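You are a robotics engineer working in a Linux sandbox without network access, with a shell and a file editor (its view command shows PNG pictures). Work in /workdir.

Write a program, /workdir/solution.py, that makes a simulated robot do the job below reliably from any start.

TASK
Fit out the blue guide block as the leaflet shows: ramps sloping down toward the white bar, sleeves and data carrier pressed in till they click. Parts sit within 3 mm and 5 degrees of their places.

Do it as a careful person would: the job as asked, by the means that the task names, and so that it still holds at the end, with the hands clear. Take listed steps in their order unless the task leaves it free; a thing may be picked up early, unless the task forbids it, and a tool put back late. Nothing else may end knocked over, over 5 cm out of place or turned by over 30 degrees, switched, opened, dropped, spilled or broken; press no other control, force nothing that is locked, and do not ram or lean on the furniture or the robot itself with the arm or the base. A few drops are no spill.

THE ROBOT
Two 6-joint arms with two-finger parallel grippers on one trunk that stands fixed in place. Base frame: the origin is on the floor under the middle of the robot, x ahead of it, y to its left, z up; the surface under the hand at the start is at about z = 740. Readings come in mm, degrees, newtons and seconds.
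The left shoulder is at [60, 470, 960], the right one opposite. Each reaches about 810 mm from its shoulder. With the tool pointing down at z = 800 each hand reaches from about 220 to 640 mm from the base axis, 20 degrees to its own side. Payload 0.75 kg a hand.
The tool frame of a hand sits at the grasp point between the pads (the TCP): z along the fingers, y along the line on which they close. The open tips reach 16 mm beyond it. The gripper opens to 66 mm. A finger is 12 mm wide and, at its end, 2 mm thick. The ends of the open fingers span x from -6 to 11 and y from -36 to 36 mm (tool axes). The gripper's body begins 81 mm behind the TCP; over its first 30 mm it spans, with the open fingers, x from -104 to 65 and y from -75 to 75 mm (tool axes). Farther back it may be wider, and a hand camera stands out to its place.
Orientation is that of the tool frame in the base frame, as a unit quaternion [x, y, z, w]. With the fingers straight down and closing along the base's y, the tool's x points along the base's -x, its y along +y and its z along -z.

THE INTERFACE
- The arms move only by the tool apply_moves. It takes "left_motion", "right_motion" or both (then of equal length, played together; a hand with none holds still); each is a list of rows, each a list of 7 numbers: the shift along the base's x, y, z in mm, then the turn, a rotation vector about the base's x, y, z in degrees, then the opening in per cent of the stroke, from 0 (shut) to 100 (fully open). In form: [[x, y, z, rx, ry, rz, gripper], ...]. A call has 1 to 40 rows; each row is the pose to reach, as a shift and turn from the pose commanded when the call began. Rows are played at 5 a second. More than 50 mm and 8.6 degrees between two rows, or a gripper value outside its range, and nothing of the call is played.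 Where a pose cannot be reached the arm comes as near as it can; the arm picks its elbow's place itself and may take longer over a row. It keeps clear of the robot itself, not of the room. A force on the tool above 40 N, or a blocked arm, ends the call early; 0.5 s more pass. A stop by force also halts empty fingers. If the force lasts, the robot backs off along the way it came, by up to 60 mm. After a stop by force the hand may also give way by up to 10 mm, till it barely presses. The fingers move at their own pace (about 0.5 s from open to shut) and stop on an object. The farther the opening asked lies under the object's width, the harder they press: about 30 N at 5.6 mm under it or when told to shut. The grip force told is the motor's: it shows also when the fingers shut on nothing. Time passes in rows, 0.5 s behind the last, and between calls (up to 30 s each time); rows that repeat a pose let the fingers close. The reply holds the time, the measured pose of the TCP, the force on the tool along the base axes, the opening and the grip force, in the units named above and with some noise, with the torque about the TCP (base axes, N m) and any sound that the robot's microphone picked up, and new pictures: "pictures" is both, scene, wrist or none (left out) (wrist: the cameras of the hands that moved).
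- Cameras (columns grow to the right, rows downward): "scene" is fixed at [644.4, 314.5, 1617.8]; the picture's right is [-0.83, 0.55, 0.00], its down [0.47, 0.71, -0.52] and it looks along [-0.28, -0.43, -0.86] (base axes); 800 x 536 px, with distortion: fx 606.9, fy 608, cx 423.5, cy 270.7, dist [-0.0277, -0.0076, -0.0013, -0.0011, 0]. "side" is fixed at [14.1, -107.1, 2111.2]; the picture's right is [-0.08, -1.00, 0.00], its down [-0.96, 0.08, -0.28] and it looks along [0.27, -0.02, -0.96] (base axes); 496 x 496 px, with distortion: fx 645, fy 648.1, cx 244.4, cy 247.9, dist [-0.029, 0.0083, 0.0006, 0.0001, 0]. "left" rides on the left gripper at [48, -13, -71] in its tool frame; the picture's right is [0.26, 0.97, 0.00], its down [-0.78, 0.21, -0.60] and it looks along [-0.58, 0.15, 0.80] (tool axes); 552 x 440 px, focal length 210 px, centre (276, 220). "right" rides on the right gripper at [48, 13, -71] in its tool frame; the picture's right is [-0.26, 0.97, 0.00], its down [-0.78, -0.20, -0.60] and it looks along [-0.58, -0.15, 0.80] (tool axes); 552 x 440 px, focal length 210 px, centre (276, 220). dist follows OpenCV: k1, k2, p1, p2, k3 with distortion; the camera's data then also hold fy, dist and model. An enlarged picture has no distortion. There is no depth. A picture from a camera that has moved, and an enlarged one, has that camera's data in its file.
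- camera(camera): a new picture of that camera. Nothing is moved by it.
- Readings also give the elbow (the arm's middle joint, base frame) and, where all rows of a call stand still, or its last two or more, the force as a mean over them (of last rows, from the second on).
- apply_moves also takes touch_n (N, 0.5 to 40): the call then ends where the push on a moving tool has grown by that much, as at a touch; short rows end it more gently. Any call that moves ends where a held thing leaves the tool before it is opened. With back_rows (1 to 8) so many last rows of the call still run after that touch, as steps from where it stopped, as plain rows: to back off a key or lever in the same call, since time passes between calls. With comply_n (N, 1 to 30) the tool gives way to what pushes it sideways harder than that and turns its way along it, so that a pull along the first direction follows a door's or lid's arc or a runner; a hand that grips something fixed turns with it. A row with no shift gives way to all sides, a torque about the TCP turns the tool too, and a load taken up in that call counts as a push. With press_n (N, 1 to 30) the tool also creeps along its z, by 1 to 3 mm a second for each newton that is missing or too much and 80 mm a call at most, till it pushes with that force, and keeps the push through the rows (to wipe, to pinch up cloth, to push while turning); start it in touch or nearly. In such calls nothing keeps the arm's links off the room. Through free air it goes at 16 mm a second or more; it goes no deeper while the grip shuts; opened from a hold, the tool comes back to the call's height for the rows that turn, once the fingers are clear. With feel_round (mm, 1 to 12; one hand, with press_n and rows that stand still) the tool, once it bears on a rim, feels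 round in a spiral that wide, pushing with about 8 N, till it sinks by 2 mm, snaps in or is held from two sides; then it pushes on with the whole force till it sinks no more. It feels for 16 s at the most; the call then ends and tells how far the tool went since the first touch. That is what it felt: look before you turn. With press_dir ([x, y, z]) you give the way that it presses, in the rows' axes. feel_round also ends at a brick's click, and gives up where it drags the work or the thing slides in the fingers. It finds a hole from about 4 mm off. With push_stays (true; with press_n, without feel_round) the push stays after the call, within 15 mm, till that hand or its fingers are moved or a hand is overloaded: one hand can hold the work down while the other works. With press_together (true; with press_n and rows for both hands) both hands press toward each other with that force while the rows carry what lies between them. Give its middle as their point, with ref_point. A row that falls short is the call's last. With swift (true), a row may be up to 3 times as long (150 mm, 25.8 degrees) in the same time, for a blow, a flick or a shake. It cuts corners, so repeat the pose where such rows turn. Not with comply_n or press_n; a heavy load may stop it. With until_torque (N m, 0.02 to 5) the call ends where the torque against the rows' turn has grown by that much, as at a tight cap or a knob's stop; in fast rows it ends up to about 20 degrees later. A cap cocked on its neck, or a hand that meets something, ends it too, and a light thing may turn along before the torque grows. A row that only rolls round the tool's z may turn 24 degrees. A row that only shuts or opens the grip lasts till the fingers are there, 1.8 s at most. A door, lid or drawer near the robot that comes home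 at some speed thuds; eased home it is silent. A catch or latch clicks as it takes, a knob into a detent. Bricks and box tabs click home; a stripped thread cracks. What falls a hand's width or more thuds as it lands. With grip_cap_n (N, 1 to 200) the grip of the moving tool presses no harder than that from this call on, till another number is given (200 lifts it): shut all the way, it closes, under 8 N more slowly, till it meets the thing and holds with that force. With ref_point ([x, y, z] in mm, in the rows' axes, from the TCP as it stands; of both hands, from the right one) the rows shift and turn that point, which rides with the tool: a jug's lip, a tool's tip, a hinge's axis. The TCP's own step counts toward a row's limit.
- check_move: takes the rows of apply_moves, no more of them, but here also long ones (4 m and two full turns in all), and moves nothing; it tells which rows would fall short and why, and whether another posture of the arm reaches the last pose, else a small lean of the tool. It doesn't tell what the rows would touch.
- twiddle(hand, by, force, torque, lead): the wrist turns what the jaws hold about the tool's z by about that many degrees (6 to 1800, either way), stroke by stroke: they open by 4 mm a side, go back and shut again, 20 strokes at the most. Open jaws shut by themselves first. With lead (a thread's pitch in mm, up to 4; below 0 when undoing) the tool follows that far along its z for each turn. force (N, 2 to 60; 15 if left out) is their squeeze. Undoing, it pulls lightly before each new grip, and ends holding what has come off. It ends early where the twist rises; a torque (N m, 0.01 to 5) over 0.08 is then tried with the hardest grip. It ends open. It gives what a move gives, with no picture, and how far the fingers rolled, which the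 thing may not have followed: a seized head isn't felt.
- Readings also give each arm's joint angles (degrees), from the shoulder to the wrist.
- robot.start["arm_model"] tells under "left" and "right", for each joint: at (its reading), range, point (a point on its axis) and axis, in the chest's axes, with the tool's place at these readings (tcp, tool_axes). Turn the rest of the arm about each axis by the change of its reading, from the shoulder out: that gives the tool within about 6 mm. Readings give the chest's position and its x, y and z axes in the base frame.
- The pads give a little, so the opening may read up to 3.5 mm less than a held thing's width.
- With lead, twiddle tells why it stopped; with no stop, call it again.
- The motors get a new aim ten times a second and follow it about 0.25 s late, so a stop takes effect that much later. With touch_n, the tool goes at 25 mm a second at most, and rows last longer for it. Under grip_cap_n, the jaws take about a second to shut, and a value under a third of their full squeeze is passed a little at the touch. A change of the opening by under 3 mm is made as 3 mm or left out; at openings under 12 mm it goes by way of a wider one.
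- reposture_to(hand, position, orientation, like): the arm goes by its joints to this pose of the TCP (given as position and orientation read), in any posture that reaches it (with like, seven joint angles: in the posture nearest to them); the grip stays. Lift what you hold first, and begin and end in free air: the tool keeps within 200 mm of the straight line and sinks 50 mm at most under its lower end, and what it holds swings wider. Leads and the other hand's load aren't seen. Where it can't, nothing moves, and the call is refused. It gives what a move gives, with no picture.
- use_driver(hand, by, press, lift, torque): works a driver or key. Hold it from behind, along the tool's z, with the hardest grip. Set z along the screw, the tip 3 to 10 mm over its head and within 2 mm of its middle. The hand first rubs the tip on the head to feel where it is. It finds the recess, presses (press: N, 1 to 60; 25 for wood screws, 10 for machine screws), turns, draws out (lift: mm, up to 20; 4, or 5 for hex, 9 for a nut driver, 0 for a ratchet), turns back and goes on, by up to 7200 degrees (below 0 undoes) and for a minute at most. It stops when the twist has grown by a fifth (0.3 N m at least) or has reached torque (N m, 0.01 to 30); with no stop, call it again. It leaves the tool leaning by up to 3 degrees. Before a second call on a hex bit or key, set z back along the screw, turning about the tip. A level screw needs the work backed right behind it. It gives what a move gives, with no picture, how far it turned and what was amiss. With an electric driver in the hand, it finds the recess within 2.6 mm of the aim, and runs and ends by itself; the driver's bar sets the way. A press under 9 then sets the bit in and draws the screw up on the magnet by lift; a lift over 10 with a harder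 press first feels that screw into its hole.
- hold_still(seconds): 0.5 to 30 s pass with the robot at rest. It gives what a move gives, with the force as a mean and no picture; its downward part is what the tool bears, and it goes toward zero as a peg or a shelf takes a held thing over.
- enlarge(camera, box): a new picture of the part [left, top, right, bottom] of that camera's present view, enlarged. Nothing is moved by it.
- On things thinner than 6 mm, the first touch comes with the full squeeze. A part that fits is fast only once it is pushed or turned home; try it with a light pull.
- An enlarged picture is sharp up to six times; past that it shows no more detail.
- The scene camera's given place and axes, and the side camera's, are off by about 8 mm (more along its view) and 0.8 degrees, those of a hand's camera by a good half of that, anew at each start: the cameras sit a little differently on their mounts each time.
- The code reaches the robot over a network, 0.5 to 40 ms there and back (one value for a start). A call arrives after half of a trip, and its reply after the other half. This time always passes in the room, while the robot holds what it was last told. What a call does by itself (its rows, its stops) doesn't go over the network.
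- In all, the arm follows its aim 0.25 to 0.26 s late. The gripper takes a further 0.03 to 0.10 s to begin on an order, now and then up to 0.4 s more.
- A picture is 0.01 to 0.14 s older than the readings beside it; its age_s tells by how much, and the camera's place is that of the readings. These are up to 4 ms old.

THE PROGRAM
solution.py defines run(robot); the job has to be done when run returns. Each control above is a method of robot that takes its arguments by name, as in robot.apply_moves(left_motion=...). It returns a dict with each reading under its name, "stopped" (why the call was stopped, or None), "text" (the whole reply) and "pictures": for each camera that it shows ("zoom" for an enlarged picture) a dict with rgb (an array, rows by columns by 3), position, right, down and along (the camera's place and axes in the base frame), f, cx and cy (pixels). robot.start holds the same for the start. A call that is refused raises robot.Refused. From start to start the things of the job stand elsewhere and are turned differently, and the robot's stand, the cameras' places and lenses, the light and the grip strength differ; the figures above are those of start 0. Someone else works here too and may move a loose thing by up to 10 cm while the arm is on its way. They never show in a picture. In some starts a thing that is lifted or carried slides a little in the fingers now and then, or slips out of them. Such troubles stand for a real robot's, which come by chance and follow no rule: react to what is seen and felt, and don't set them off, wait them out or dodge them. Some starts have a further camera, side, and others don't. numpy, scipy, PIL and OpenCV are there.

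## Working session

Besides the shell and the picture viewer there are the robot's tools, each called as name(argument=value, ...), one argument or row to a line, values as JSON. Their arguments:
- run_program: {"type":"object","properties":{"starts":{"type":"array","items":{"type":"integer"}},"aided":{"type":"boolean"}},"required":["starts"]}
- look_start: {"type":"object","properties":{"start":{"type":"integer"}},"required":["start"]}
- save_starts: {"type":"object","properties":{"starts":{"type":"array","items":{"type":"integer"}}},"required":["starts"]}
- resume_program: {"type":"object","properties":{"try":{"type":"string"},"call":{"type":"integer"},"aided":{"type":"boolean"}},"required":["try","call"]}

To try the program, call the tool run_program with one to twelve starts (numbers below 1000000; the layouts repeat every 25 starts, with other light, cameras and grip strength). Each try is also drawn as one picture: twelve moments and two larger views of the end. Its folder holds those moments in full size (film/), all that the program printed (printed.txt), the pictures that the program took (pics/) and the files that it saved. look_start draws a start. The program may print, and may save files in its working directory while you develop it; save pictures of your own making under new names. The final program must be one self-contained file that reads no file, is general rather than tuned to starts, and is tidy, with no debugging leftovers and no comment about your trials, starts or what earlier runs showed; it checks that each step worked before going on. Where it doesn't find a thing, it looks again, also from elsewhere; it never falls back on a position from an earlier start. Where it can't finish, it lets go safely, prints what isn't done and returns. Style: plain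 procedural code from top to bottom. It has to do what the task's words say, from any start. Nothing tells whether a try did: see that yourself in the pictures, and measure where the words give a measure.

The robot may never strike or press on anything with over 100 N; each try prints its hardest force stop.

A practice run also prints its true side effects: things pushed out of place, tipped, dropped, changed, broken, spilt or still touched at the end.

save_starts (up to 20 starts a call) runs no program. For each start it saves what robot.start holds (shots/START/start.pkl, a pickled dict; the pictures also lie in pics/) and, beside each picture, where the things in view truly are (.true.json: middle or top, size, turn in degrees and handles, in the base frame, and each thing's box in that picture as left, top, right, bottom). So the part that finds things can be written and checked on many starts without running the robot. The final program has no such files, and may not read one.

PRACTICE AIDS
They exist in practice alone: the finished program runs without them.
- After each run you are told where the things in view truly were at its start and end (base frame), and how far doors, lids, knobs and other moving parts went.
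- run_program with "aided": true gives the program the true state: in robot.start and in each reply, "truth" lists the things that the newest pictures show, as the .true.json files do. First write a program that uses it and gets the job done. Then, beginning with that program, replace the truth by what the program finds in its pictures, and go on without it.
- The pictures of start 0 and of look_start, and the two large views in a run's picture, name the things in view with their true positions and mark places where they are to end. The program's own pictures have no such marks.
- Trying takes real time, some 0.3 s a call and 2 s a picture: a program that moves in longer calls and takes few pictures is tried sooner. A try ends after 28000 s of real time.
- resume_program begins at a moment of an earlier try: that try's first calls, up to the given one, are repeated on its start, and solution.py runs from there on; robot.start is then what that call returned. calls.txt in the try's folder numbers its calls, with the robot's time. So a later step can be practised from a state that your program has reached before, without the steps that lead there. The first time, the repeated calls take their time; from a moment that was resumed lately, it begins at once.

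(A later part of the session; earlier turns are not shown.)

View /workdir/my/a.png

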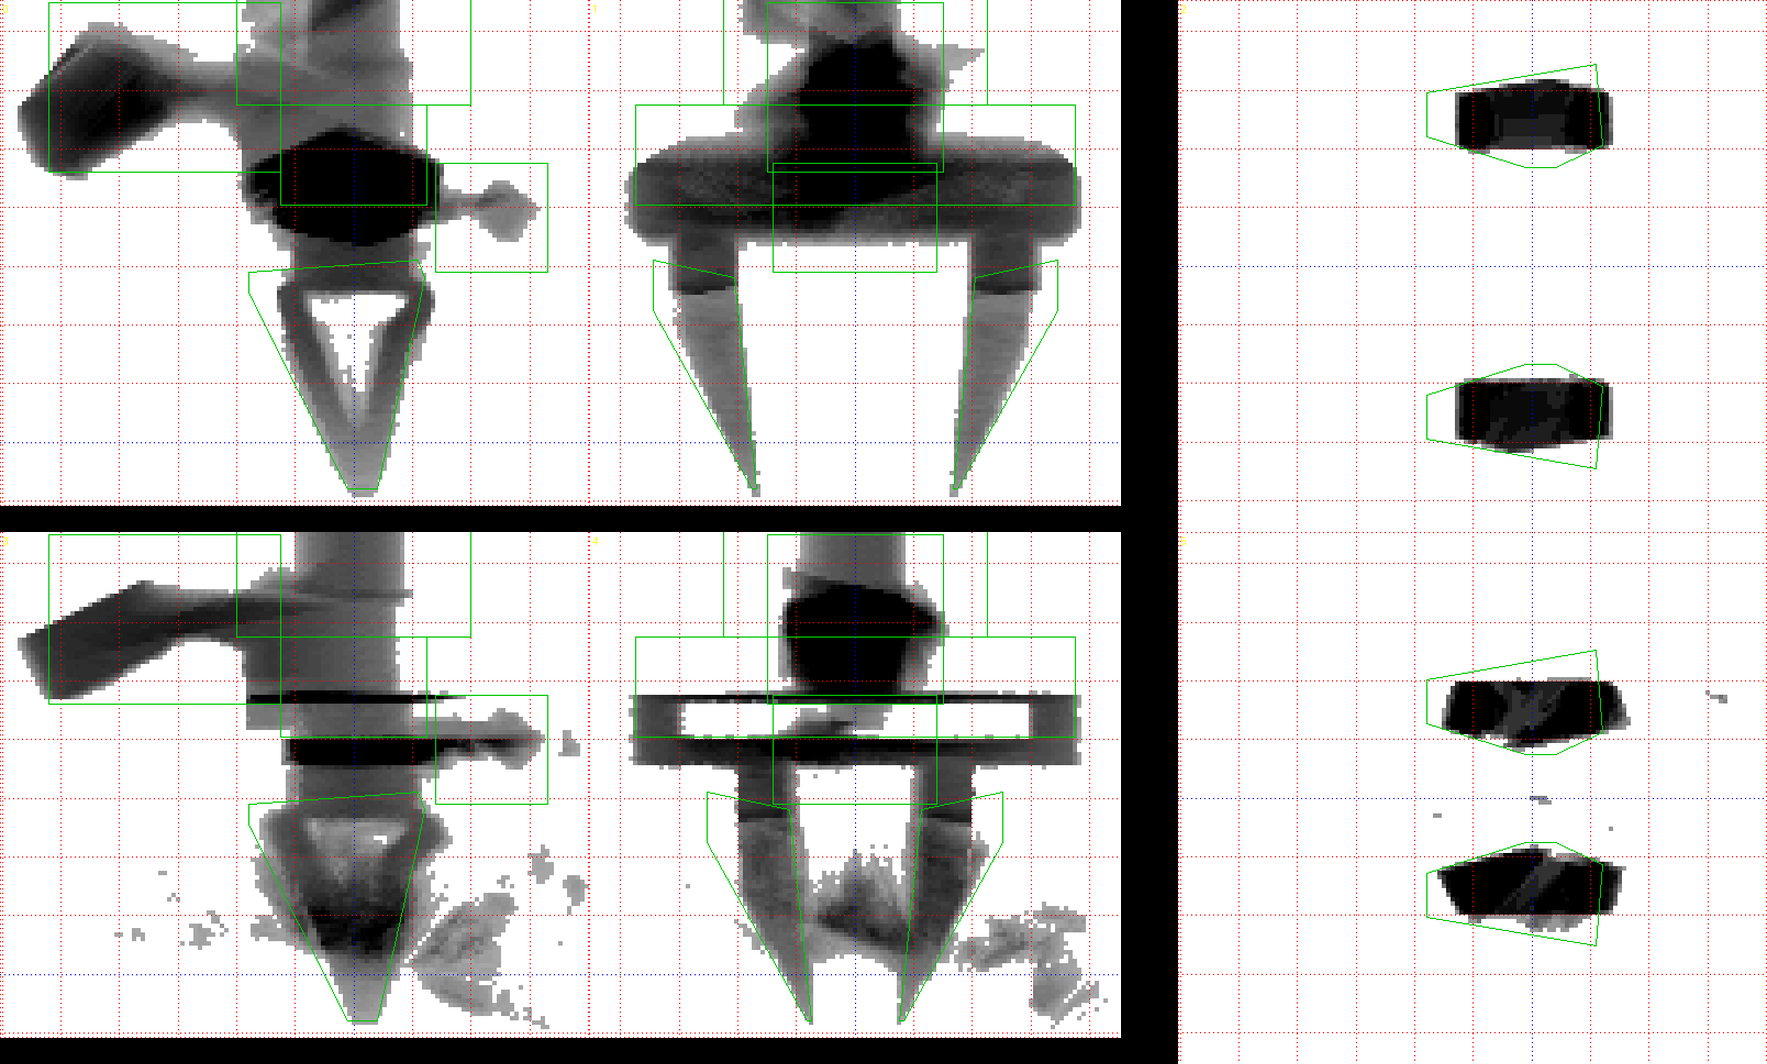

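View /workdir/my/b.png

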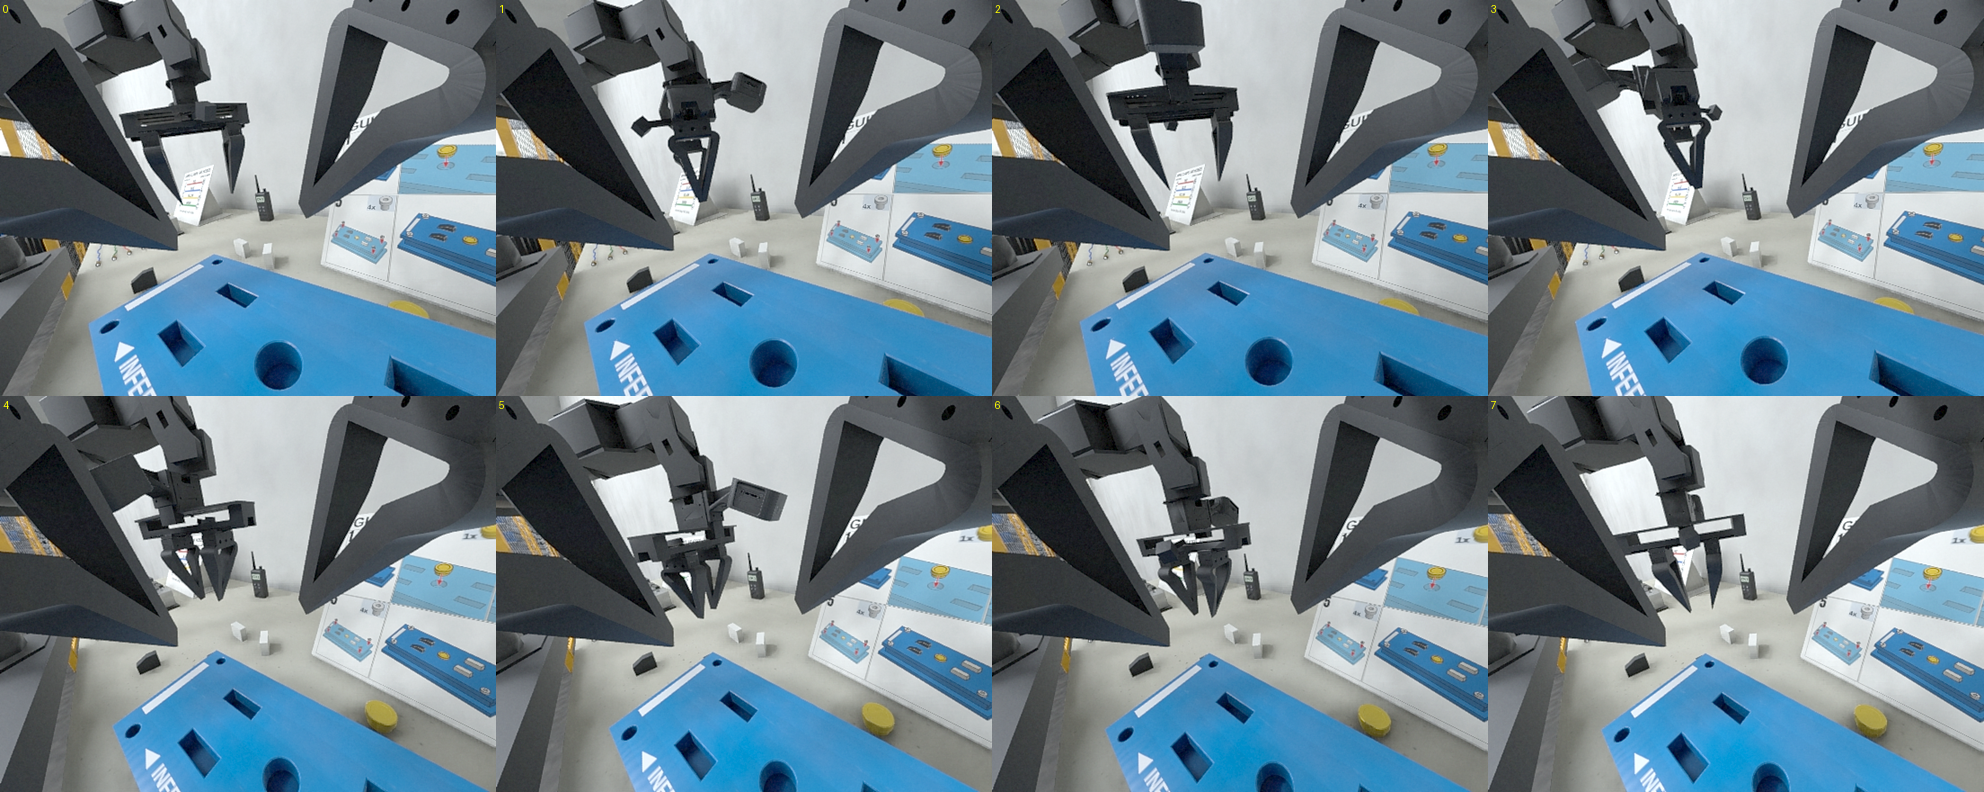

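```bash
cd /workdir && ls -la . src && wc -l src/*.py && cat src/a_base.py src/b_shapes.py src/c_arm.py
```

```text
.:
total 244
drwxr-xr-x  9 agent agent  4096 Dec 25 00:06 .
drwxr-xr-x 22 root  root   4096 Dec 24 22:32 ..
-rw-r--r--  1 agent agent  1917 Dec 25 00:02 devlib.py
-rw-r--r--  1 agent agent  1914 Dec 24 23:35 dv.py
-rw-r--r--  1 agent agent  2121 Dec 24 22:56 exlib.py
-rw-r--r--  1 agent agent  4581 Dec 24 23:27 exp1.py
-rw-r--r--  1 agent agent  3158 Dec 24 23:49 exp2.py
-rw-r--r--  1 agent agent  3616 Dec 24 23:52 exp2b.py
-rw-r--r--  1 agent agent  2327 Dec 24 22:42 kin.py
-rw-r--r--  1 agent agent   235 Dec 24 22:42 lg.py
-rw-r--r--  1 agent agent   882 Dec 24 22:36 mont.py
drwxr-xr-x  2 agent agent  4096 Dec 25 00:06 my
drwxr-xr-x  3 agent agent  4096 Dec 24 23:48 old
drwxr-xr-x  2 agent agent  4096 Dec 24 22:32 pics
drwxr-xr-x 16 agent agent  4096 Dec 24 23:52 runs
drwxr-xr-x 15 agent agent  4096 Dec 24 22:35 shots
-rw-r--r--  1 agent agent 54086 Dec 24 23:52 solution.py
drwxr-xr-x  2 agent agent  4096 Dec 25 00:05 src
drwxr-xr-x  3 agent agent  4096 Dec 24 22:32 start0
-rw-r--r--  1 agent agent   807 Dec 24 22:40 t1.py
-rw-r--r--  1 agent agent  1777 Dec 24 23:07 t10.py
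-rw-r--r--  1 agent agent   298 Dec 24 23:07 t11.py
-rw-r--r--  1 agent agent  3379 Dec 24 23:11 t12.py
-rw-r--r--  1 agent agent   705 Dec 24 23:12 t13.py
-rw-r--r--  1 agent agent  1183 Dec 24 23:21 t14.py
-rw-r--r--  1 agent agent  1208 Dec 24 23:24 t15.py
-rw-r--r--  1 agent agent   806 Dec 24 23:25 t16.py
-rw-r--r--  1 agent agent  1065 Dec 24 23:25 t17.py
-rw-r--r--  1 agent agent   870 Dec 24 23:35 t18.py
-rw-r--r--  1 agent agent  1105 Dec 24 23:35 t19.py
-rw-r--r--  1 agent agent  1563 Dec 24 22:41 t2.py
-rw-r--r--  1 agent agent  1082 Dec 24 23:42 t20.py
-rw-r--r--  1 agent agent   633 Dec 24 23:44 t21.py
-rw-r--r--  1 agent agent  1688 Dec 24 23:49 t22.py
-rw-r--r--  1 agent agent  1776 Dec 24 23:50 t23.py
-rw-r--r--  1 agent agent   837 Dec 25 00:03 t24.py
-rw-r--r--  1 agent agent  1430 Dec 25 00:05 t25.py
-rw-r--r--  1 agent agent   867 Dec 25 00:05 t26.py
-rw-r--r--  1 agent agent  1544 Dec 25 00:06 t27.py
-rw-r--r--  1 agent agent   498 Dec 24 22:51 t3.py
-rw-r--r--  1 agent agent  1039 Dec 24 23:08 t4.py
-rw-r--r--  1 agent agent  1877 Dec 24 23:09 t5.py
-rw-r--r--  1 agent agent  1316 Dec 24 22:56 t6.py
-rw-r--r--  1 agent agent   975 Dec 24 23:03 t7.py
-rw-r--r--  1 agent agent  2811 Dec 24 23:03 t8.py
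-rw-r--r--  1 agent agent  1829 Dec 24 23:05 t9.py
-rw-r--r--  1 agent agent  3837 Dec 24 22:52 vis0.py

src:
total 76
drwxr-xr-x 2 agent agent 4096 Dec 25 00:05 .
drwxr-xr-x 9 agent agent 4096 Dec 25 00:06 ..
-rw-r--r-- 1 agent agent 1576 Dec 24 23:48 a_base.py
-rw-r--r-- 1 agent agent 4465 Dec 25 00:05 b_shapes.py
-rw-r--r-- 1 agent agent 4593 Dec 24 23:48 c_arm.py
-rw-r--r-- 1 agent agent 7676 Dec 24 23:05 d_fit.py
-rw-r--r-- 1 agent agent 4779 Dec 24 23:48 e_sight.py
-rw-r--r-- 1 agent agent 9143 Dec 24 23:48 f_plan.py
-rw-r--r-- 1 agent agent 7789 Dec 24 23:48 g_move.py
-rw-r--r-- 1 agent agent 8539 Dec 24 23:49 j_job.py
   66 src/a_base.py
   94 src/b_shapes.py
  107 src/c_arm.py
  146 src/d_fit.py
  103 src/e_sight.py
  159 src/f_plan.py
  184 src/g_move.py
  183 src/j_job.py
 1042 total
import cv2
import numpy as np
from scipy.spatial import ConvexHull
from scipy.spatial.transform import Rotation

# ---------------------------------------------------------------- poses (mm, degrees)

UP = np.array([0.0, 0.0, 1.0])


def turn(axis, angle):
    c, s = np.cos(np.radians(angle)), np.sin(np.radians(angle))
    return np.array({"x": [[1, 0, 0], [0, c, -s], [0, s, c]],
                     "y": [[c, 0, s], [0, 1, 0], [-s, 0, c]],
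                     "z": [[c, -s, 0], [s, c, 0], [0, 0, 1]]}[axis])


def pose(rotation=np.eye(3), place=(0, 0, 0)):
    T = np.eye(4)
    T[:3, :3], T[:3, 3] = rotation, place
    return T


def shift(x, y, z):
    return pose(place=(x, y, z))


def raised(T, height):
    return shift(0, 0, height) @ T


def inverse(T):
    return pose(T[:3, :3].T, -T[:3, :3].T @ T[:3, 3])


def carry(T, points):
    return np.asarray(points, float) @ T[:3, :3].T + T[:3, 3]


def unit(v):
    return v / (np.linalg.norm(v, axis=-1, keepdims=True) + 1e-12)


def rotation_vector(R):
    return Rotation.from_matrix(R).as_rotvec(degrees=True)


def nudge(step):
    """The pose of a six-vector: a shift, then a rotation vector."""
    return pose(Rotation.from_rotvec(step[3:], degrees=True).as_matrix(), step[:3])


def gap(A, B):
    """The six-vector that leads from pose A to pose B, in A's axes."""
    D = inverse(A) @ B
    return np.r_[D[:3, 3], rotation_vector(D[:3, :3])]


def heading(v):
    return np.degrees(np.arctan2(v[1], v[0]))


def angle_between(a, b):
    return np.degrees(np.arccos(np.clip(unit(a) @ unit(b), -1, 1)))


# ---------------------------------------------------------------- shapes
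# A shape has convex "hulls" (planes, for hiding and for clearance) and edge samples (for fitting).
# A sample is: point, tangent, outward direction, the normals of its two faces, sharp or not, and
# the colour by which its inside exceeds its outside (zero: any change).

TABLE_Z, BLOCK_Z = 740.0, 825.0
ANY, BLUER, DARKER, WHITER, YELLOWER = (0, 0, 0), (-.7, 0, .7), (0, -.7, -.7), (1, 0, 0), (.5, .3, -.8)


def box(x0, x1, y0, y1, z0, z1):
    return np.array([[x, y, z] for x in (x0, x1) for y in (y0, y1) for z in (z0, z1)], float)


def ring(radius, z, count=48):
    a = np.arange(count) * 2 * np.pi / count
    return np.c_[radius * np.cos(a), radius * np.sin(a), np.full(count, z)]


def lathe(*profile):
    return np.vstack([ring(radius, z) for radius, z in profile])


def prism(half_width, *profile):
    return np.array([[x, y, z] for x, z in profile for y in (-half_width, half_width)], float)


def hull_planes(corners):
    return np.unique(ConvexHull(corners).equations.round(6), axis=0)


def line_samples(a, b, out, faces, sharp, colour, step):
    length = np.linalg.norm(b - a)
    count = max(1, int(length / step))
    return [np.r_[a + (b - a) * (i + .5) / count, (b - a) / length, out, *faces, sharp, colour]
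            for i in range(count)]


def hull_samples(corners, colour, step):
    """Outlines and creases of a convex piece. The two creases of a narrow chamfer count as outline only."""
    hull, samples = ConvexHull(corners), []
    for i, neighbours in enumerate(hull.neighbors):
        for k, j in enumerate(neighbours):
            n, m = hull.equations[i, :3], hull.equations[j, :3]
            if i < j and n @ m < .9999:
                a, b = corners[np.delete(hull.simplices[i], k)]
                samples += line_samples(a, b, unit(n + m), (n, m), n @ m < .5, colour, step)
    return samples


def mark_samples(outline, colour, step):
    """A figure on a top face, its outline given anticlockwise."""
    return [s for a, b in zip(outline, np.roll(outline, -1, 0))
            for s in line_samples(a, b, np.cross(unit(b - a), UP), (UP, UP), True, colour, step)]


def rim_samples(outline, chamfer, colour, step):
    """The chamfered mouth of a hole: its lower edge, or the upper one where that hides it."""
    samples = []
    for a, b in zip(outline, np.roll(outline, -1, 0)):
        out = np.cross(unit(b - a), UP)
        slope = unit(UP - out)
        samples += line_samples(a - chamfer * UP, b - chamfer * UP, out, (slope, slope), True, colour, step)
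        samples += line_samples(a + chamfer * out, b + chamfer * out, out, (UP, slope), False, colour, step)
    return samples


def shape(pieces, colour=ANY, marks=(), step=2.0):
    samples = [s for piece in pieces for s in hull_samples(piece, colour, step)] + list(marks)
    return {"corners": np.vstack(pieces), "hulls": [hull_planes(piece) for piece in pieces],
            "edges": np.array(samples)}


def rectangle(x, y, half_x, half_y):
    return np.array([[-1, -1, 0], [1, -1, 0], [1, 1, 0], [-1, 1, 0]]) * [half_x, half_y, 0] + [x, y, 0]


# The block's frame: origin in the middle of its top, the white bar toward -x.
CORNER_HOLES = [(x, y) for x in (-160, 160) for y in (-68, 68)]
POCKETS = [(x, y) for x in (-78, 78) for y in (-32, 32)]
BLOCK = shape([box(-190, 190, -83, 83, -20, 0)], BLUER, step=4, marks=(
    mark_samples(rectangle(-176, 0, 7.1, 50.2), WHITER, 3)
    + mark_samples(np.array([[-125.2, -66.3, 0], [-104.4, -73.5, 0], [-104.4, -59, 0]]), WHITER, 3)
    + rim_samples(ring(15.0, 0, 36), .8, DARKER, 3)
    + [s for x, y in POCKETS for s in rim_samples(rectangle(x, y, 24, 9), .8, DARKER, 2.5)]
    + [s for x, y in CORNER_HOLES for s in rim_samples(ring(8.0, 0, 24) + [x, y, 0], .8, DARKER, 3)]))

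# A part's frame: origin in the middle of its foot, z up; a ramp slopes down toward -x.
SHAPES = {
    "carrier": shape([lathe((16.8, 22), (18, 20.8), (18, 12)), lathe((14.5, 12), (14.5, 1), (13.5, 0))], YELLOWER),
    "ramp": shape([prism(8.5, (-23.5, 0), (23.5, 0), (23.5, 36), (21.5, 38), (1.5, 38), (-23.5, 25))], DARKER),
    "flat": shape([prism(8.5, (-23.5, 0), (23.5, 0), (23.5, 36), (21.5, 38), (-21.5, 38), (-23.5, 36))]),
    "sleeve": shape([lathe((11.3, 27), (12, 26.3), (12, 18)), lathe((7.5, 18), (7.5, 1), (6.5, 0))],
                    marks=mark_samples(ring(5.0, 27, 24), ANY, 2) + mark_samples(ring(11.3, 27, 36), ANY, 2)),
}
# ---------------------------------------------------------------- the arms and what is learnt about them

SIDE = {"left": 1.0, "right": -1.0}
UPPER_ARM, FOREARM, HAND_LENGTH = np.array([59.55, 0.0, 300.0]), 300.0, 199.7
LOWEST, HIGHEST = np.array([-120, -60, 22, -100, 16, -165]), np.array([120, 66, 160, 100, 120, 165])
ARM = {hand: {} for hand in SIDE}

# The unknowns: the block's x, y and turn; for each arm the errors of its joint readings, of its
# foot and of its camera's mount; the errors of the fixed cameras.
SLOTS = {"block": np.arange(3), "left": np.arange(3, 18), "right": np.arange(18, 33),
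         "scene": np.arange(33, 39), "side": np.arange(39, 45)}
BLOCK_SPREAD = [15.0, 15.0, 4.0]
ARM_SPREAD = [1, 1, 1, 3, 3, 3] + [4, 3, 3] + [4, 4, 5, .4, .4, .4]
FIXED_SPREAD = [7, 7, 12, .8, .8, .8]
KNOWN = {}


def shoulder(hand):
    return np.array([60.0, 470.0 * SIDE[hand], 960.0])


def chain(hand, q):
    """The tool's pose at these joint angles, and the elbow's and the wrist's places."""
    upper = turn("z", q[0]) @ turn("y", q[1])
    fore = upper @ turn("y", q[2]) @ turn("z", q[3])
    tool = fore @ turn("y", q[4]) @ turn("z", q[5])
    elbow = shoulder(hand) + upper @ UPPER_ARM
    wrist = elbow + FOREARM * fore[:, 2]
    return pose(tool, wrist + HAND_LENGTH * tool[:, 2]), elbow, wrist


def tool_pose(hand, q, values=None):
    """Where the tool truly is when the joints read q."""
    errors = (KNOWN["values"] if values is None else values)[SLOTS[hand]]
    return shift(*errors[6:9]) @ chain(hand, q + errors[:6])[0]


def unchain(hand, T):
    """The joint angles for a pose of the tool, or for a stack of them; NaN where it is out of reach."""
    x, y, z = np.moveaxis(T[..., :3, 3] - HAND_LENGTH * T[..., :3, 2] - shoulder(hand), -1, 0)
    upper, kink = np.linalg.norm(UPPER_ARM), np.arctan2(UPPER_ARM[0], UPPER_ARM[2])
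    cosine = (x * x + y * y + z * z - upper ** 2 - FOREARM ** 2) / (2 * upper * FOREARM)
    bend = np.arccos(np.where(abs(cosine) < 1, cosine, np.nan))
    waist = np.arctan2(y, x)
    lift = np.arctan2(np.hypot(x, y), z) - np.arctan2(FOREARM * np.sin(bend), upper + FOREARM * cosine)
    c, s, pitch_c, pitch_s = np.cos(waist), np.sin(waist), np.cos(lift + bend), np.sin(lift + bend)
    fore = np.array([[c * pitch_c, s * pitch_c, -pitch_s], [-s, c, 0 * c], [c * pitch_s, s * pitch_s, pitch_c]])
    W = np.einsum("ij...,...jk->ik...", fore, T[..., :3, :3])
    q = [waist, lift - kink, bend + kink,
         np.arctan2(W[1, 2], W[0, 2]), np.arccos(np.clip(W[2, 2], -1, 1)), np.arctan2(W[2, 1], -W[2, 0])]
    return np.degrees(np.stack(q, -1))


def joints_for(hand, T):
    """The joint readings that truly put the tool at T."""
    errors = KNOWN["values"][SLOTS[hand]]
    return unchain(hand, shift(*-errors[6:9]) @ T) - errors[:6]


def joint_margin(q):
    return np.nan_to_num(np.minimum(q - LOWEST, HIGHEST - q).min(-1), nan=-99.0)


def read_joints(hand, reply):
    """The joint angles of a reply, made finer by its readings of the tool's and the elbow's places."""
    flip = -SIDE[hand]
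    q = np.array(reply[hand + "_joint angles"])[[0, 1, 3, 4, 5, 6]] * [flip, 1, 1, flip, 1, flip]
    tool = pose(Rotation.from_quat(reply[hand + "_orientation"]).as_matrix(), reply[hand + "_position"])

    def misses(change):
        T, elbow, _ = chain(hand, q + change)
        return np.r_[gap(tool, T), elbow - reply[hand + "_elbow"], 1.7 * change]

    return q - np.linalg.lstsq(slopes(misses, np.zeros(6), range(6)), misses(np.zeros(6)), rcond=None)[0]


def slopes(function, values, which):
    here, rates = function(values), []
    for i in which:
        rates.append((function(values + .01 * (np.arange(len(values)) == i)) - here) / .01)
    return np.array(rates).T


def mount(hand, values):
    """The hand camera's pose in the tool's frame."""
    s = SIDE[hand]
    right, along = unit(np.array([.257 * s, .9664, 0])), unit(np.array([-.5777, .1536 * s, .8016]))
    down = unit(np.cross(along, right))
    return pose(np.c_[np.cross(down, along), down, along], (48, -13 * s, -71)) @ nudge(values[SLOTS[hand]][9:])


def block_pose(values=None):
    x, y, angle = (KNOWN["values"] if values is None else values)[SLOTS["block"]]
    return pose(turn("z", angle), (x, y, BLOCK_Z))


def forget_all():
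    KNOWN["values"] = np.zeros(45)
    KNOWN["doubt"] = np.diag(np.square(BLOCK_SPREAD + 2 * ARM_SPREAD + 2 * FIXED_SPREAD))


def reset_block(x, y, angle):
    KNOWN["values"][:3] = x, y, angle
    KNOWN["doubt"][:3], KNOWN["doubt"][:, :3] = 0, 0
    KNOWN["doubt"][:3, :3] = np.diag(np.square(BLOCK_SPREAD))
```

```bash
cd /workdir && cat src/d_fit.py src/e_sight.py
```

```text
# ---------------------------------------------------------------- fitting shapes to pictures
# A view is a picture with its lens and its camera's pose ("eye"); "covers" are the (pose, hulls)
# of whatever may stand in the way.


def pixels(view, points):
    """Pixel places and camera-frame places of points of the world."""
    local = carry(inverse(view["eye"]), points)
    return local[..., :2] / np.maximum(local[..., 2:], 1.0) * view["f"] + view["centre"], local


def in_picture(view, points, border=3):
    uv, local = pixels(view, points)
    size = np.array(view["rgb"].shape[1::-1])
    return (local[..., 2] > 15) & ((uv > border) & (uv < size - 1 - border)).all(-1)


def blurred(view, sigma):
    sigma = max(.7, 2 ** (round(2 * np.log2(sigma)) / 2))
    if sigma not in view["blurs"]:
        view["blurs"][sigma] = cv2.GaussianBlur(view["rgb"].astype(np.float32), (0, 0), sigma)
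    return view["blurs"][sigma]


def colours_at(image, uv):
    uv = np.asarray(uv, np.float32)
    grid = uv.reshape(len(uv), -1, 2)
    found = cv2.remap(image, grid[..., 0], grid[..., 1], cv2.INTER_LINEAR, borderMode=cv2.BORDER_REPLICATE)
    return found.reshape(uv.shape[:-1] + image.shape[2:])


def hidden(points, eye, covers, margin):
    """Which points have one of the covers, grown by margin, between them and the eye."""
    result = np.zeros(len(points), bool)
    for T, hulls in covers:
        start, end = carry(inverse(T), points), carry(inverse(T), eye)
        for planes in hulls:
            a = start @ planes[:, :3].T + planes[:, 3] - margin
            b = end @ planes[:, :3].T + planes[:, 3] - margin
            t = a / np.where(abs(a - b) < 1e-9, 1e-9, a - b)
            enter, leave = np.where(a > 0, t, 0).max(1), np.where(b > 0, t, 1).min(1)
            result |= (enter < leave) & ~((a > 0) & (b > 0)).any(1)
    return result


def visible_edges(view, model, T, covers):
    """The edge samples of a model at pose T that the view shows: point, tangent, outward, colour, outline."""
    edges, eye = model["edges"], view["eye"][:3, 3]
    sight = unit(carry(inverse(T), eye) - edges[:, :3])
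    first, second = (sight * edges[:, 9:12]).sum(1), (sight * edges[:, 12:15]).sum(1)
    outline = (first > 0) != (second > 0)
    keep = outline | ((edges[:, 15] > 0) & (np.minimum(first, second) > .03))
    keep &= abs((sight * edges[:, 3:6]).sum(1)) < .97
    keep[keep] = in_picture(view, carry(T, edges[keep, :3]))
    points = carry(T, edges[keep, :3])
    own = [(T, model["hulls"])] if len(model["hulls"]) > 1 else []
    keep[keep] = ~hidden(points, eye, covers, 1.0) & ~hidden(points, eye, own, -.1)
    edges, outline = edges[keep], outline[keep]
    crease = ~outline & (abs(edges[:, 9:12] - edges[:, 12:15]).sum(1) > 0)
    return edges[:, :3], edges[:, 3:6], edges[:, 6:9], edges[:, 16:19] * ~crease[:, None], ~crease


def edge_geometry(view, T, points, tangents, outward):
    """Pixel places, tangents and outward normals of edge samples, and how a nudge of T moves them."""
    uv, local = pixels(view, carry(T, points))
    along = unit(pixels(view, carry(T, points + .1 * tangents))[0] - uv)
    normal = along[:, ::-1] * [-1, 1]
    normal *= np.where(((pixels(view, carry(T, points + .1 * outward))[0] - uv) * normal).sum(1) < 0, -1, 1)[:, None]
    pull = np.c_[normal, -(normal * local[:, :2]).sum(1) / local[:, 2]] * view["f"] / local[:, 2:]
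    pull = pull @ view["eye"][:3, :3].T @ T[:3, :3]
    return uv, along, normal, np.c_[pull, np.radians(np.cross(points, pull))]


def contrast(change, colour):
    """How strongly a change of colour (inside minus outside) is the one that is looked for."""
    signed = (change * colour).sum(-1)
    return np.where(abs(colour).sum(-1) > 0, np.maximum(signed, 0), np.linalg.norm(change, axis=-1))


def edge_candidates(view, uv, along, normal, colour, reach):
    """For each sample the offsets of the three best edges within reach pixels, and their strengths (0 to 1)."""
    step = max(.5, reach / 10)
    s = np.arange(-round(reach / step) - 3, round(reach / step) + 4) * step
    image = blurred(view, 1.2 * step)
    line = uv[:, None] + normal[:, None] * s[:, None]
    profile = sum(colours_at(image, line + k * step * along[:, None]) for k in (-4, -2, 0, 2, 4)) / 5
    response = contrast(profile[:, :-4] - profile[:, 4:], colour[:, None])
    before, here, after = response[:, :-2], response[:, 1:-1], response[:, 2:]
    peaks = np.where((here > before) & (here >= after), here, 0)
    best = np.argsort(-peaks, axis=1)[:, :3]
    before, here, after, peaks = (np.take_along_axis(v, best, 1) for v in (before, here, after, peaks))
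    offsets = s[3:-3][best] + step * np.clip(.5 * (before - after) / np.minimum(before - 2 * here + after, -1e-6), -1, 1)
    floor = .045 * view["level"] + 1.2 * view["grain"] / max(1, step)
    return offsets, peaks ** 2 / (peaks ** 2 + floor ** 2) * np.sqrt(peaks / (peaks[:, :1] + 1e-6))


def fit(view, model, guess, spread, covers=(), reach=10.0, prior=None):
    """Fit a model's pose to the edges of a view.

    spread is the uncertainty of the prior pose (six values or a covariance, in the model's axes),
    reach how many pixels the edges may be off. Gives the pose, the information that the picture
    holds about it, and which share of the visible outline was found there.
    """
    prior = guess if prior is None else prior
    spread = np.asarray(spread, float)
    stiffness = np.linalg.inv(spread) if spread.ndim == 2 else np.diag(spread ** -2)
    T, result = guess, {"pose": guess, "info": np.zeros((6, 6)), "share": 0.0, "count": 0}
    while True:
        points, tangents, outward, colour, outline = visible_edges(view, model, T, covers)
        if len(points) < 8:
            return dict(result, share=0.0, count=0)
        uv, along, normal, rates = edge_geometry(view, T, points, tangents, outward)
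        offsets, strength = edge_candidates(view, uv, along, normal, colour, reach)
        scale = np.linalg.norm(rates[:, :3], axis=1)
        finest = np.hypot(.35, .06 * scale)
        step, drawn = np.zeros(6), gap(T, prior)
        for width in (.6, .45, .35, .28, .22, .22):
            sigma = np.maximum(finest, width * reach)[:, None]
            miss = offsets - (rates @ step)[:, None]
            belief = strength * np.exp(-.5 * (miss / sigma) ** 2)
            belief /= belief.sum(1, keepdims=True) + .15
            weight = belief.sum(1) / sigma[:, 0] ** 2 * np.where(outline, .25, .1)
            target = (belief * offsets).sum(1) / (belief.sum(1) + 1e-9)
            info = (rates.T * weight) @ rates
            step = np.linalg.solve(info + stiffness, (rates.T * weight) @ target + stiffness @ drawn)
        T = T @ nudge(step)
        close = (strength * (abs(miss) < np.maximum(2.2 * finest, .25 * reach)[:, None])).max(1)
        result = {"pose": T, "info": info, "share": close[outline].mean() if outline.any() else 0.0,
                  "count": int(close.sum()), "dbg": (uv, normal, points, (belief * miss).sum(1) / (belief.sum(1) + 1e-9) / scale, close, colour)}
        if reach <= 2.0:
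            return result
        reach = max(2.0, reach * .65)


def make_view(picture, eye):
    rgb = picture["rgb"]
    rough = rgb[::2, 1:, 1].astype(float) - rgb[::2, :-1, 1]
    return {"rgb": rgb, "eye": eye, "f": picture["f"], "centre": np.array([picture["cx"], picture["cy"]]) - .5,
            "blurs": {}, "level": np.percentile(rgb[::4, ::4].max(-1), 70),
            "grain": np.minimum(abs(rough), 12).mean()}


def given_eye(picture):
    u, _, v = np.linalg.svd(np.array([picture["right"], picture["down"], picture["along"]]).T)
    return pose(u @ v, picture["position"])

# ---------------------------------------------------------------- looking

LENSES = {}
# One finger, y counted outward from its half of the opening.
FINGER_CORNERS = np.array([[-2, .5, 16], [8.2, .5, 16], [-2, 2, 16], [8.2, 2, 16], [18, 7, -38], [24, 8, -56],
                           [-36, 11, -51], [-36, 26, -58], [17, 24.5, -30], [22, 36, -45], [22, 36, -62]])


def finger_corners(opening, side):
    return (FINGER_CORNERS + [0, opening / 2, 0]) * [1, side, 1]


def camera_pose(view, values=None):
    values = KNOWN["values"] if values is None else values
    camera = view["camera"]
    if camera in SIDE:
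        return tool_pose(camera, view["joints"], values) @ mount(camera, values)
    return view["given"] @ nudge(values[SLOTS[camera]])


def as_view(camera, picture):
    view = dict(make_view(picture, None), camera=camera, given=given_eye(picture))
    if camera in SIDE:
        view.update(joints=ARM[camera]["joints"], opening=ARM[camera]["opening"])
    view["eye"] = camera_pose(view)
    return view


def finger_covers(view):
    if view["camera"] not in SIDE:
        return []
    hulls = [hull_planes(finger_corners(view["opening"], side)) for side in (-1, 1)]
    return [(view["eye"] @ inverse(mount(view["camera"], KNOWN["values"])), hulls)]


def learn(view, slots, expected, model, covers, least):
    """Fit a model whose pose follows from the unknowns, and refine these by it. Gives the fit, or None."""
    values, doubt = KNOWN["values"], KNOWN["doubt"]
    eye = view["eye"] = camera_pose(view)

    def apparent(values):
        return eye @ inverse(camera_pose(view, values)) @ expected(values)

    prior = apparent(values)
    rates = slopes(lambda v: gap(prior, apparent(v)), values, slots)
    wobble = slopes(lambda step: gap(prior, eye @ nudge(step) @ inverse(eye) @ prior), np.zeros(6), range(6))
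    noise = wobble @ np.diag(np.square([.5, .5, .5, .12, .12, .12])) @ wobble.T
    spread = rates @ doubt[np.ix_(slots, slots)] @ rates.T + noise
    found = fit_widely(view, model, prior, spread, covers)
    if found["count"] < least or found["share"] < .5:
        return None
    blur = noise + np.linalg.inv(found["info"] + 1e-4 * np.linalg.inv(spread))
    seen = np.linalg.solve(found["info"] + 1e-4 * np.linalg.inv(spread),
                           (found["info"] + np.linalg.inv(spread)) @ gap(prior, found["pose"]))
    better = values
    for _ in range(3):
        rates = slopes(lambda v: gap(prior, apparent(v)), better, slots)
        gain = doubt[:, slots] @ rates.T @ np.linalg.inv(rates @ doubt[np.ix_(slots, slots)] @ rates.T + blur)
        better = values + gain @ (seen - gap(prior, apparent(better)) + rates @ (better - values)[slots])
    doubt = doubt - gain @ rates @ doubt[slots]
    KNOWN.update(values=better, doubt=(doubt + doubt.T) / 2)
    view["eye"] = camera_pose(view)
    return dict(found, pose=view["eye"] @ inverse(eye) @ found["pose"])


def fit_widely(view, model, prior, spread, covers):
    """As fit, but from several first guesses where the prior leaves the edges far off."""
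    spread = np.asarray(spread, float)
    spread = spread if spread.ndim == 2 else np.diag(spread ** 2)
    points, tangents, outward, _, _ = visible_edges(view, model, prior, covers)
    if len(points) < 8:
        return {"pose": prior, "info": np.zeros((6, 6)), "share": 0.0, "count": 0}
    rates = edge_geometry(view, prior, points, tangents, outward)[3]
    root = np.linalg.cholesky(spread)
    _, sizes, ways = np.linalg.svd(rates @ root / np.sqrt(len(points)), full_matrices=False)
    reach = np.clip(3.5 * np.linalg.norm(sizes), 3, 14)
    steps = [np.zeros(6)]
    for size, way in zip(sizes[:3], ways):
        if size > 3.5:
            steps = [step + k * root @ way for step in steps for k in (0, -1.3, 1.3)]
    fits = [fit(view, model, prior @ nudge(step), spread, covers, reach, prior) for step in steps]
    best = max(fits, key=lambda found: found["count"] * found["share"])
    return best if len(fits) == 1 else fit(view, model, best["pose"], spread, covers, 3, prior)


def see_block(view, covers=()):
    slots = np.r_[SLOTS["block"], SLOTS[view["camera"]]]
    return learn(view, slots, block_pose, BLOCK, finger_covers(view) + list(covers), 80)



def look(robot, camera):
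    return as_view(camera, robot.camera(camera=camera)["pictures"][camera])


def look_closer(robot, camera, point, times):
    """An enlarged view round a point of the world."""
    whole = as_view(camera, LENSES[camera])
    size = np.array(whole["rgb"].shape[1::-1])
    half = size / 2 / times
    middle = np.clip(pixels(whole, point)[0], half, size - half)
    reply = robot.enlarge(camera=camera, box=np.r_[middle - half, middle + half].tolist())
    return as_view(camera, reply["pictures"]["zoom"])
```

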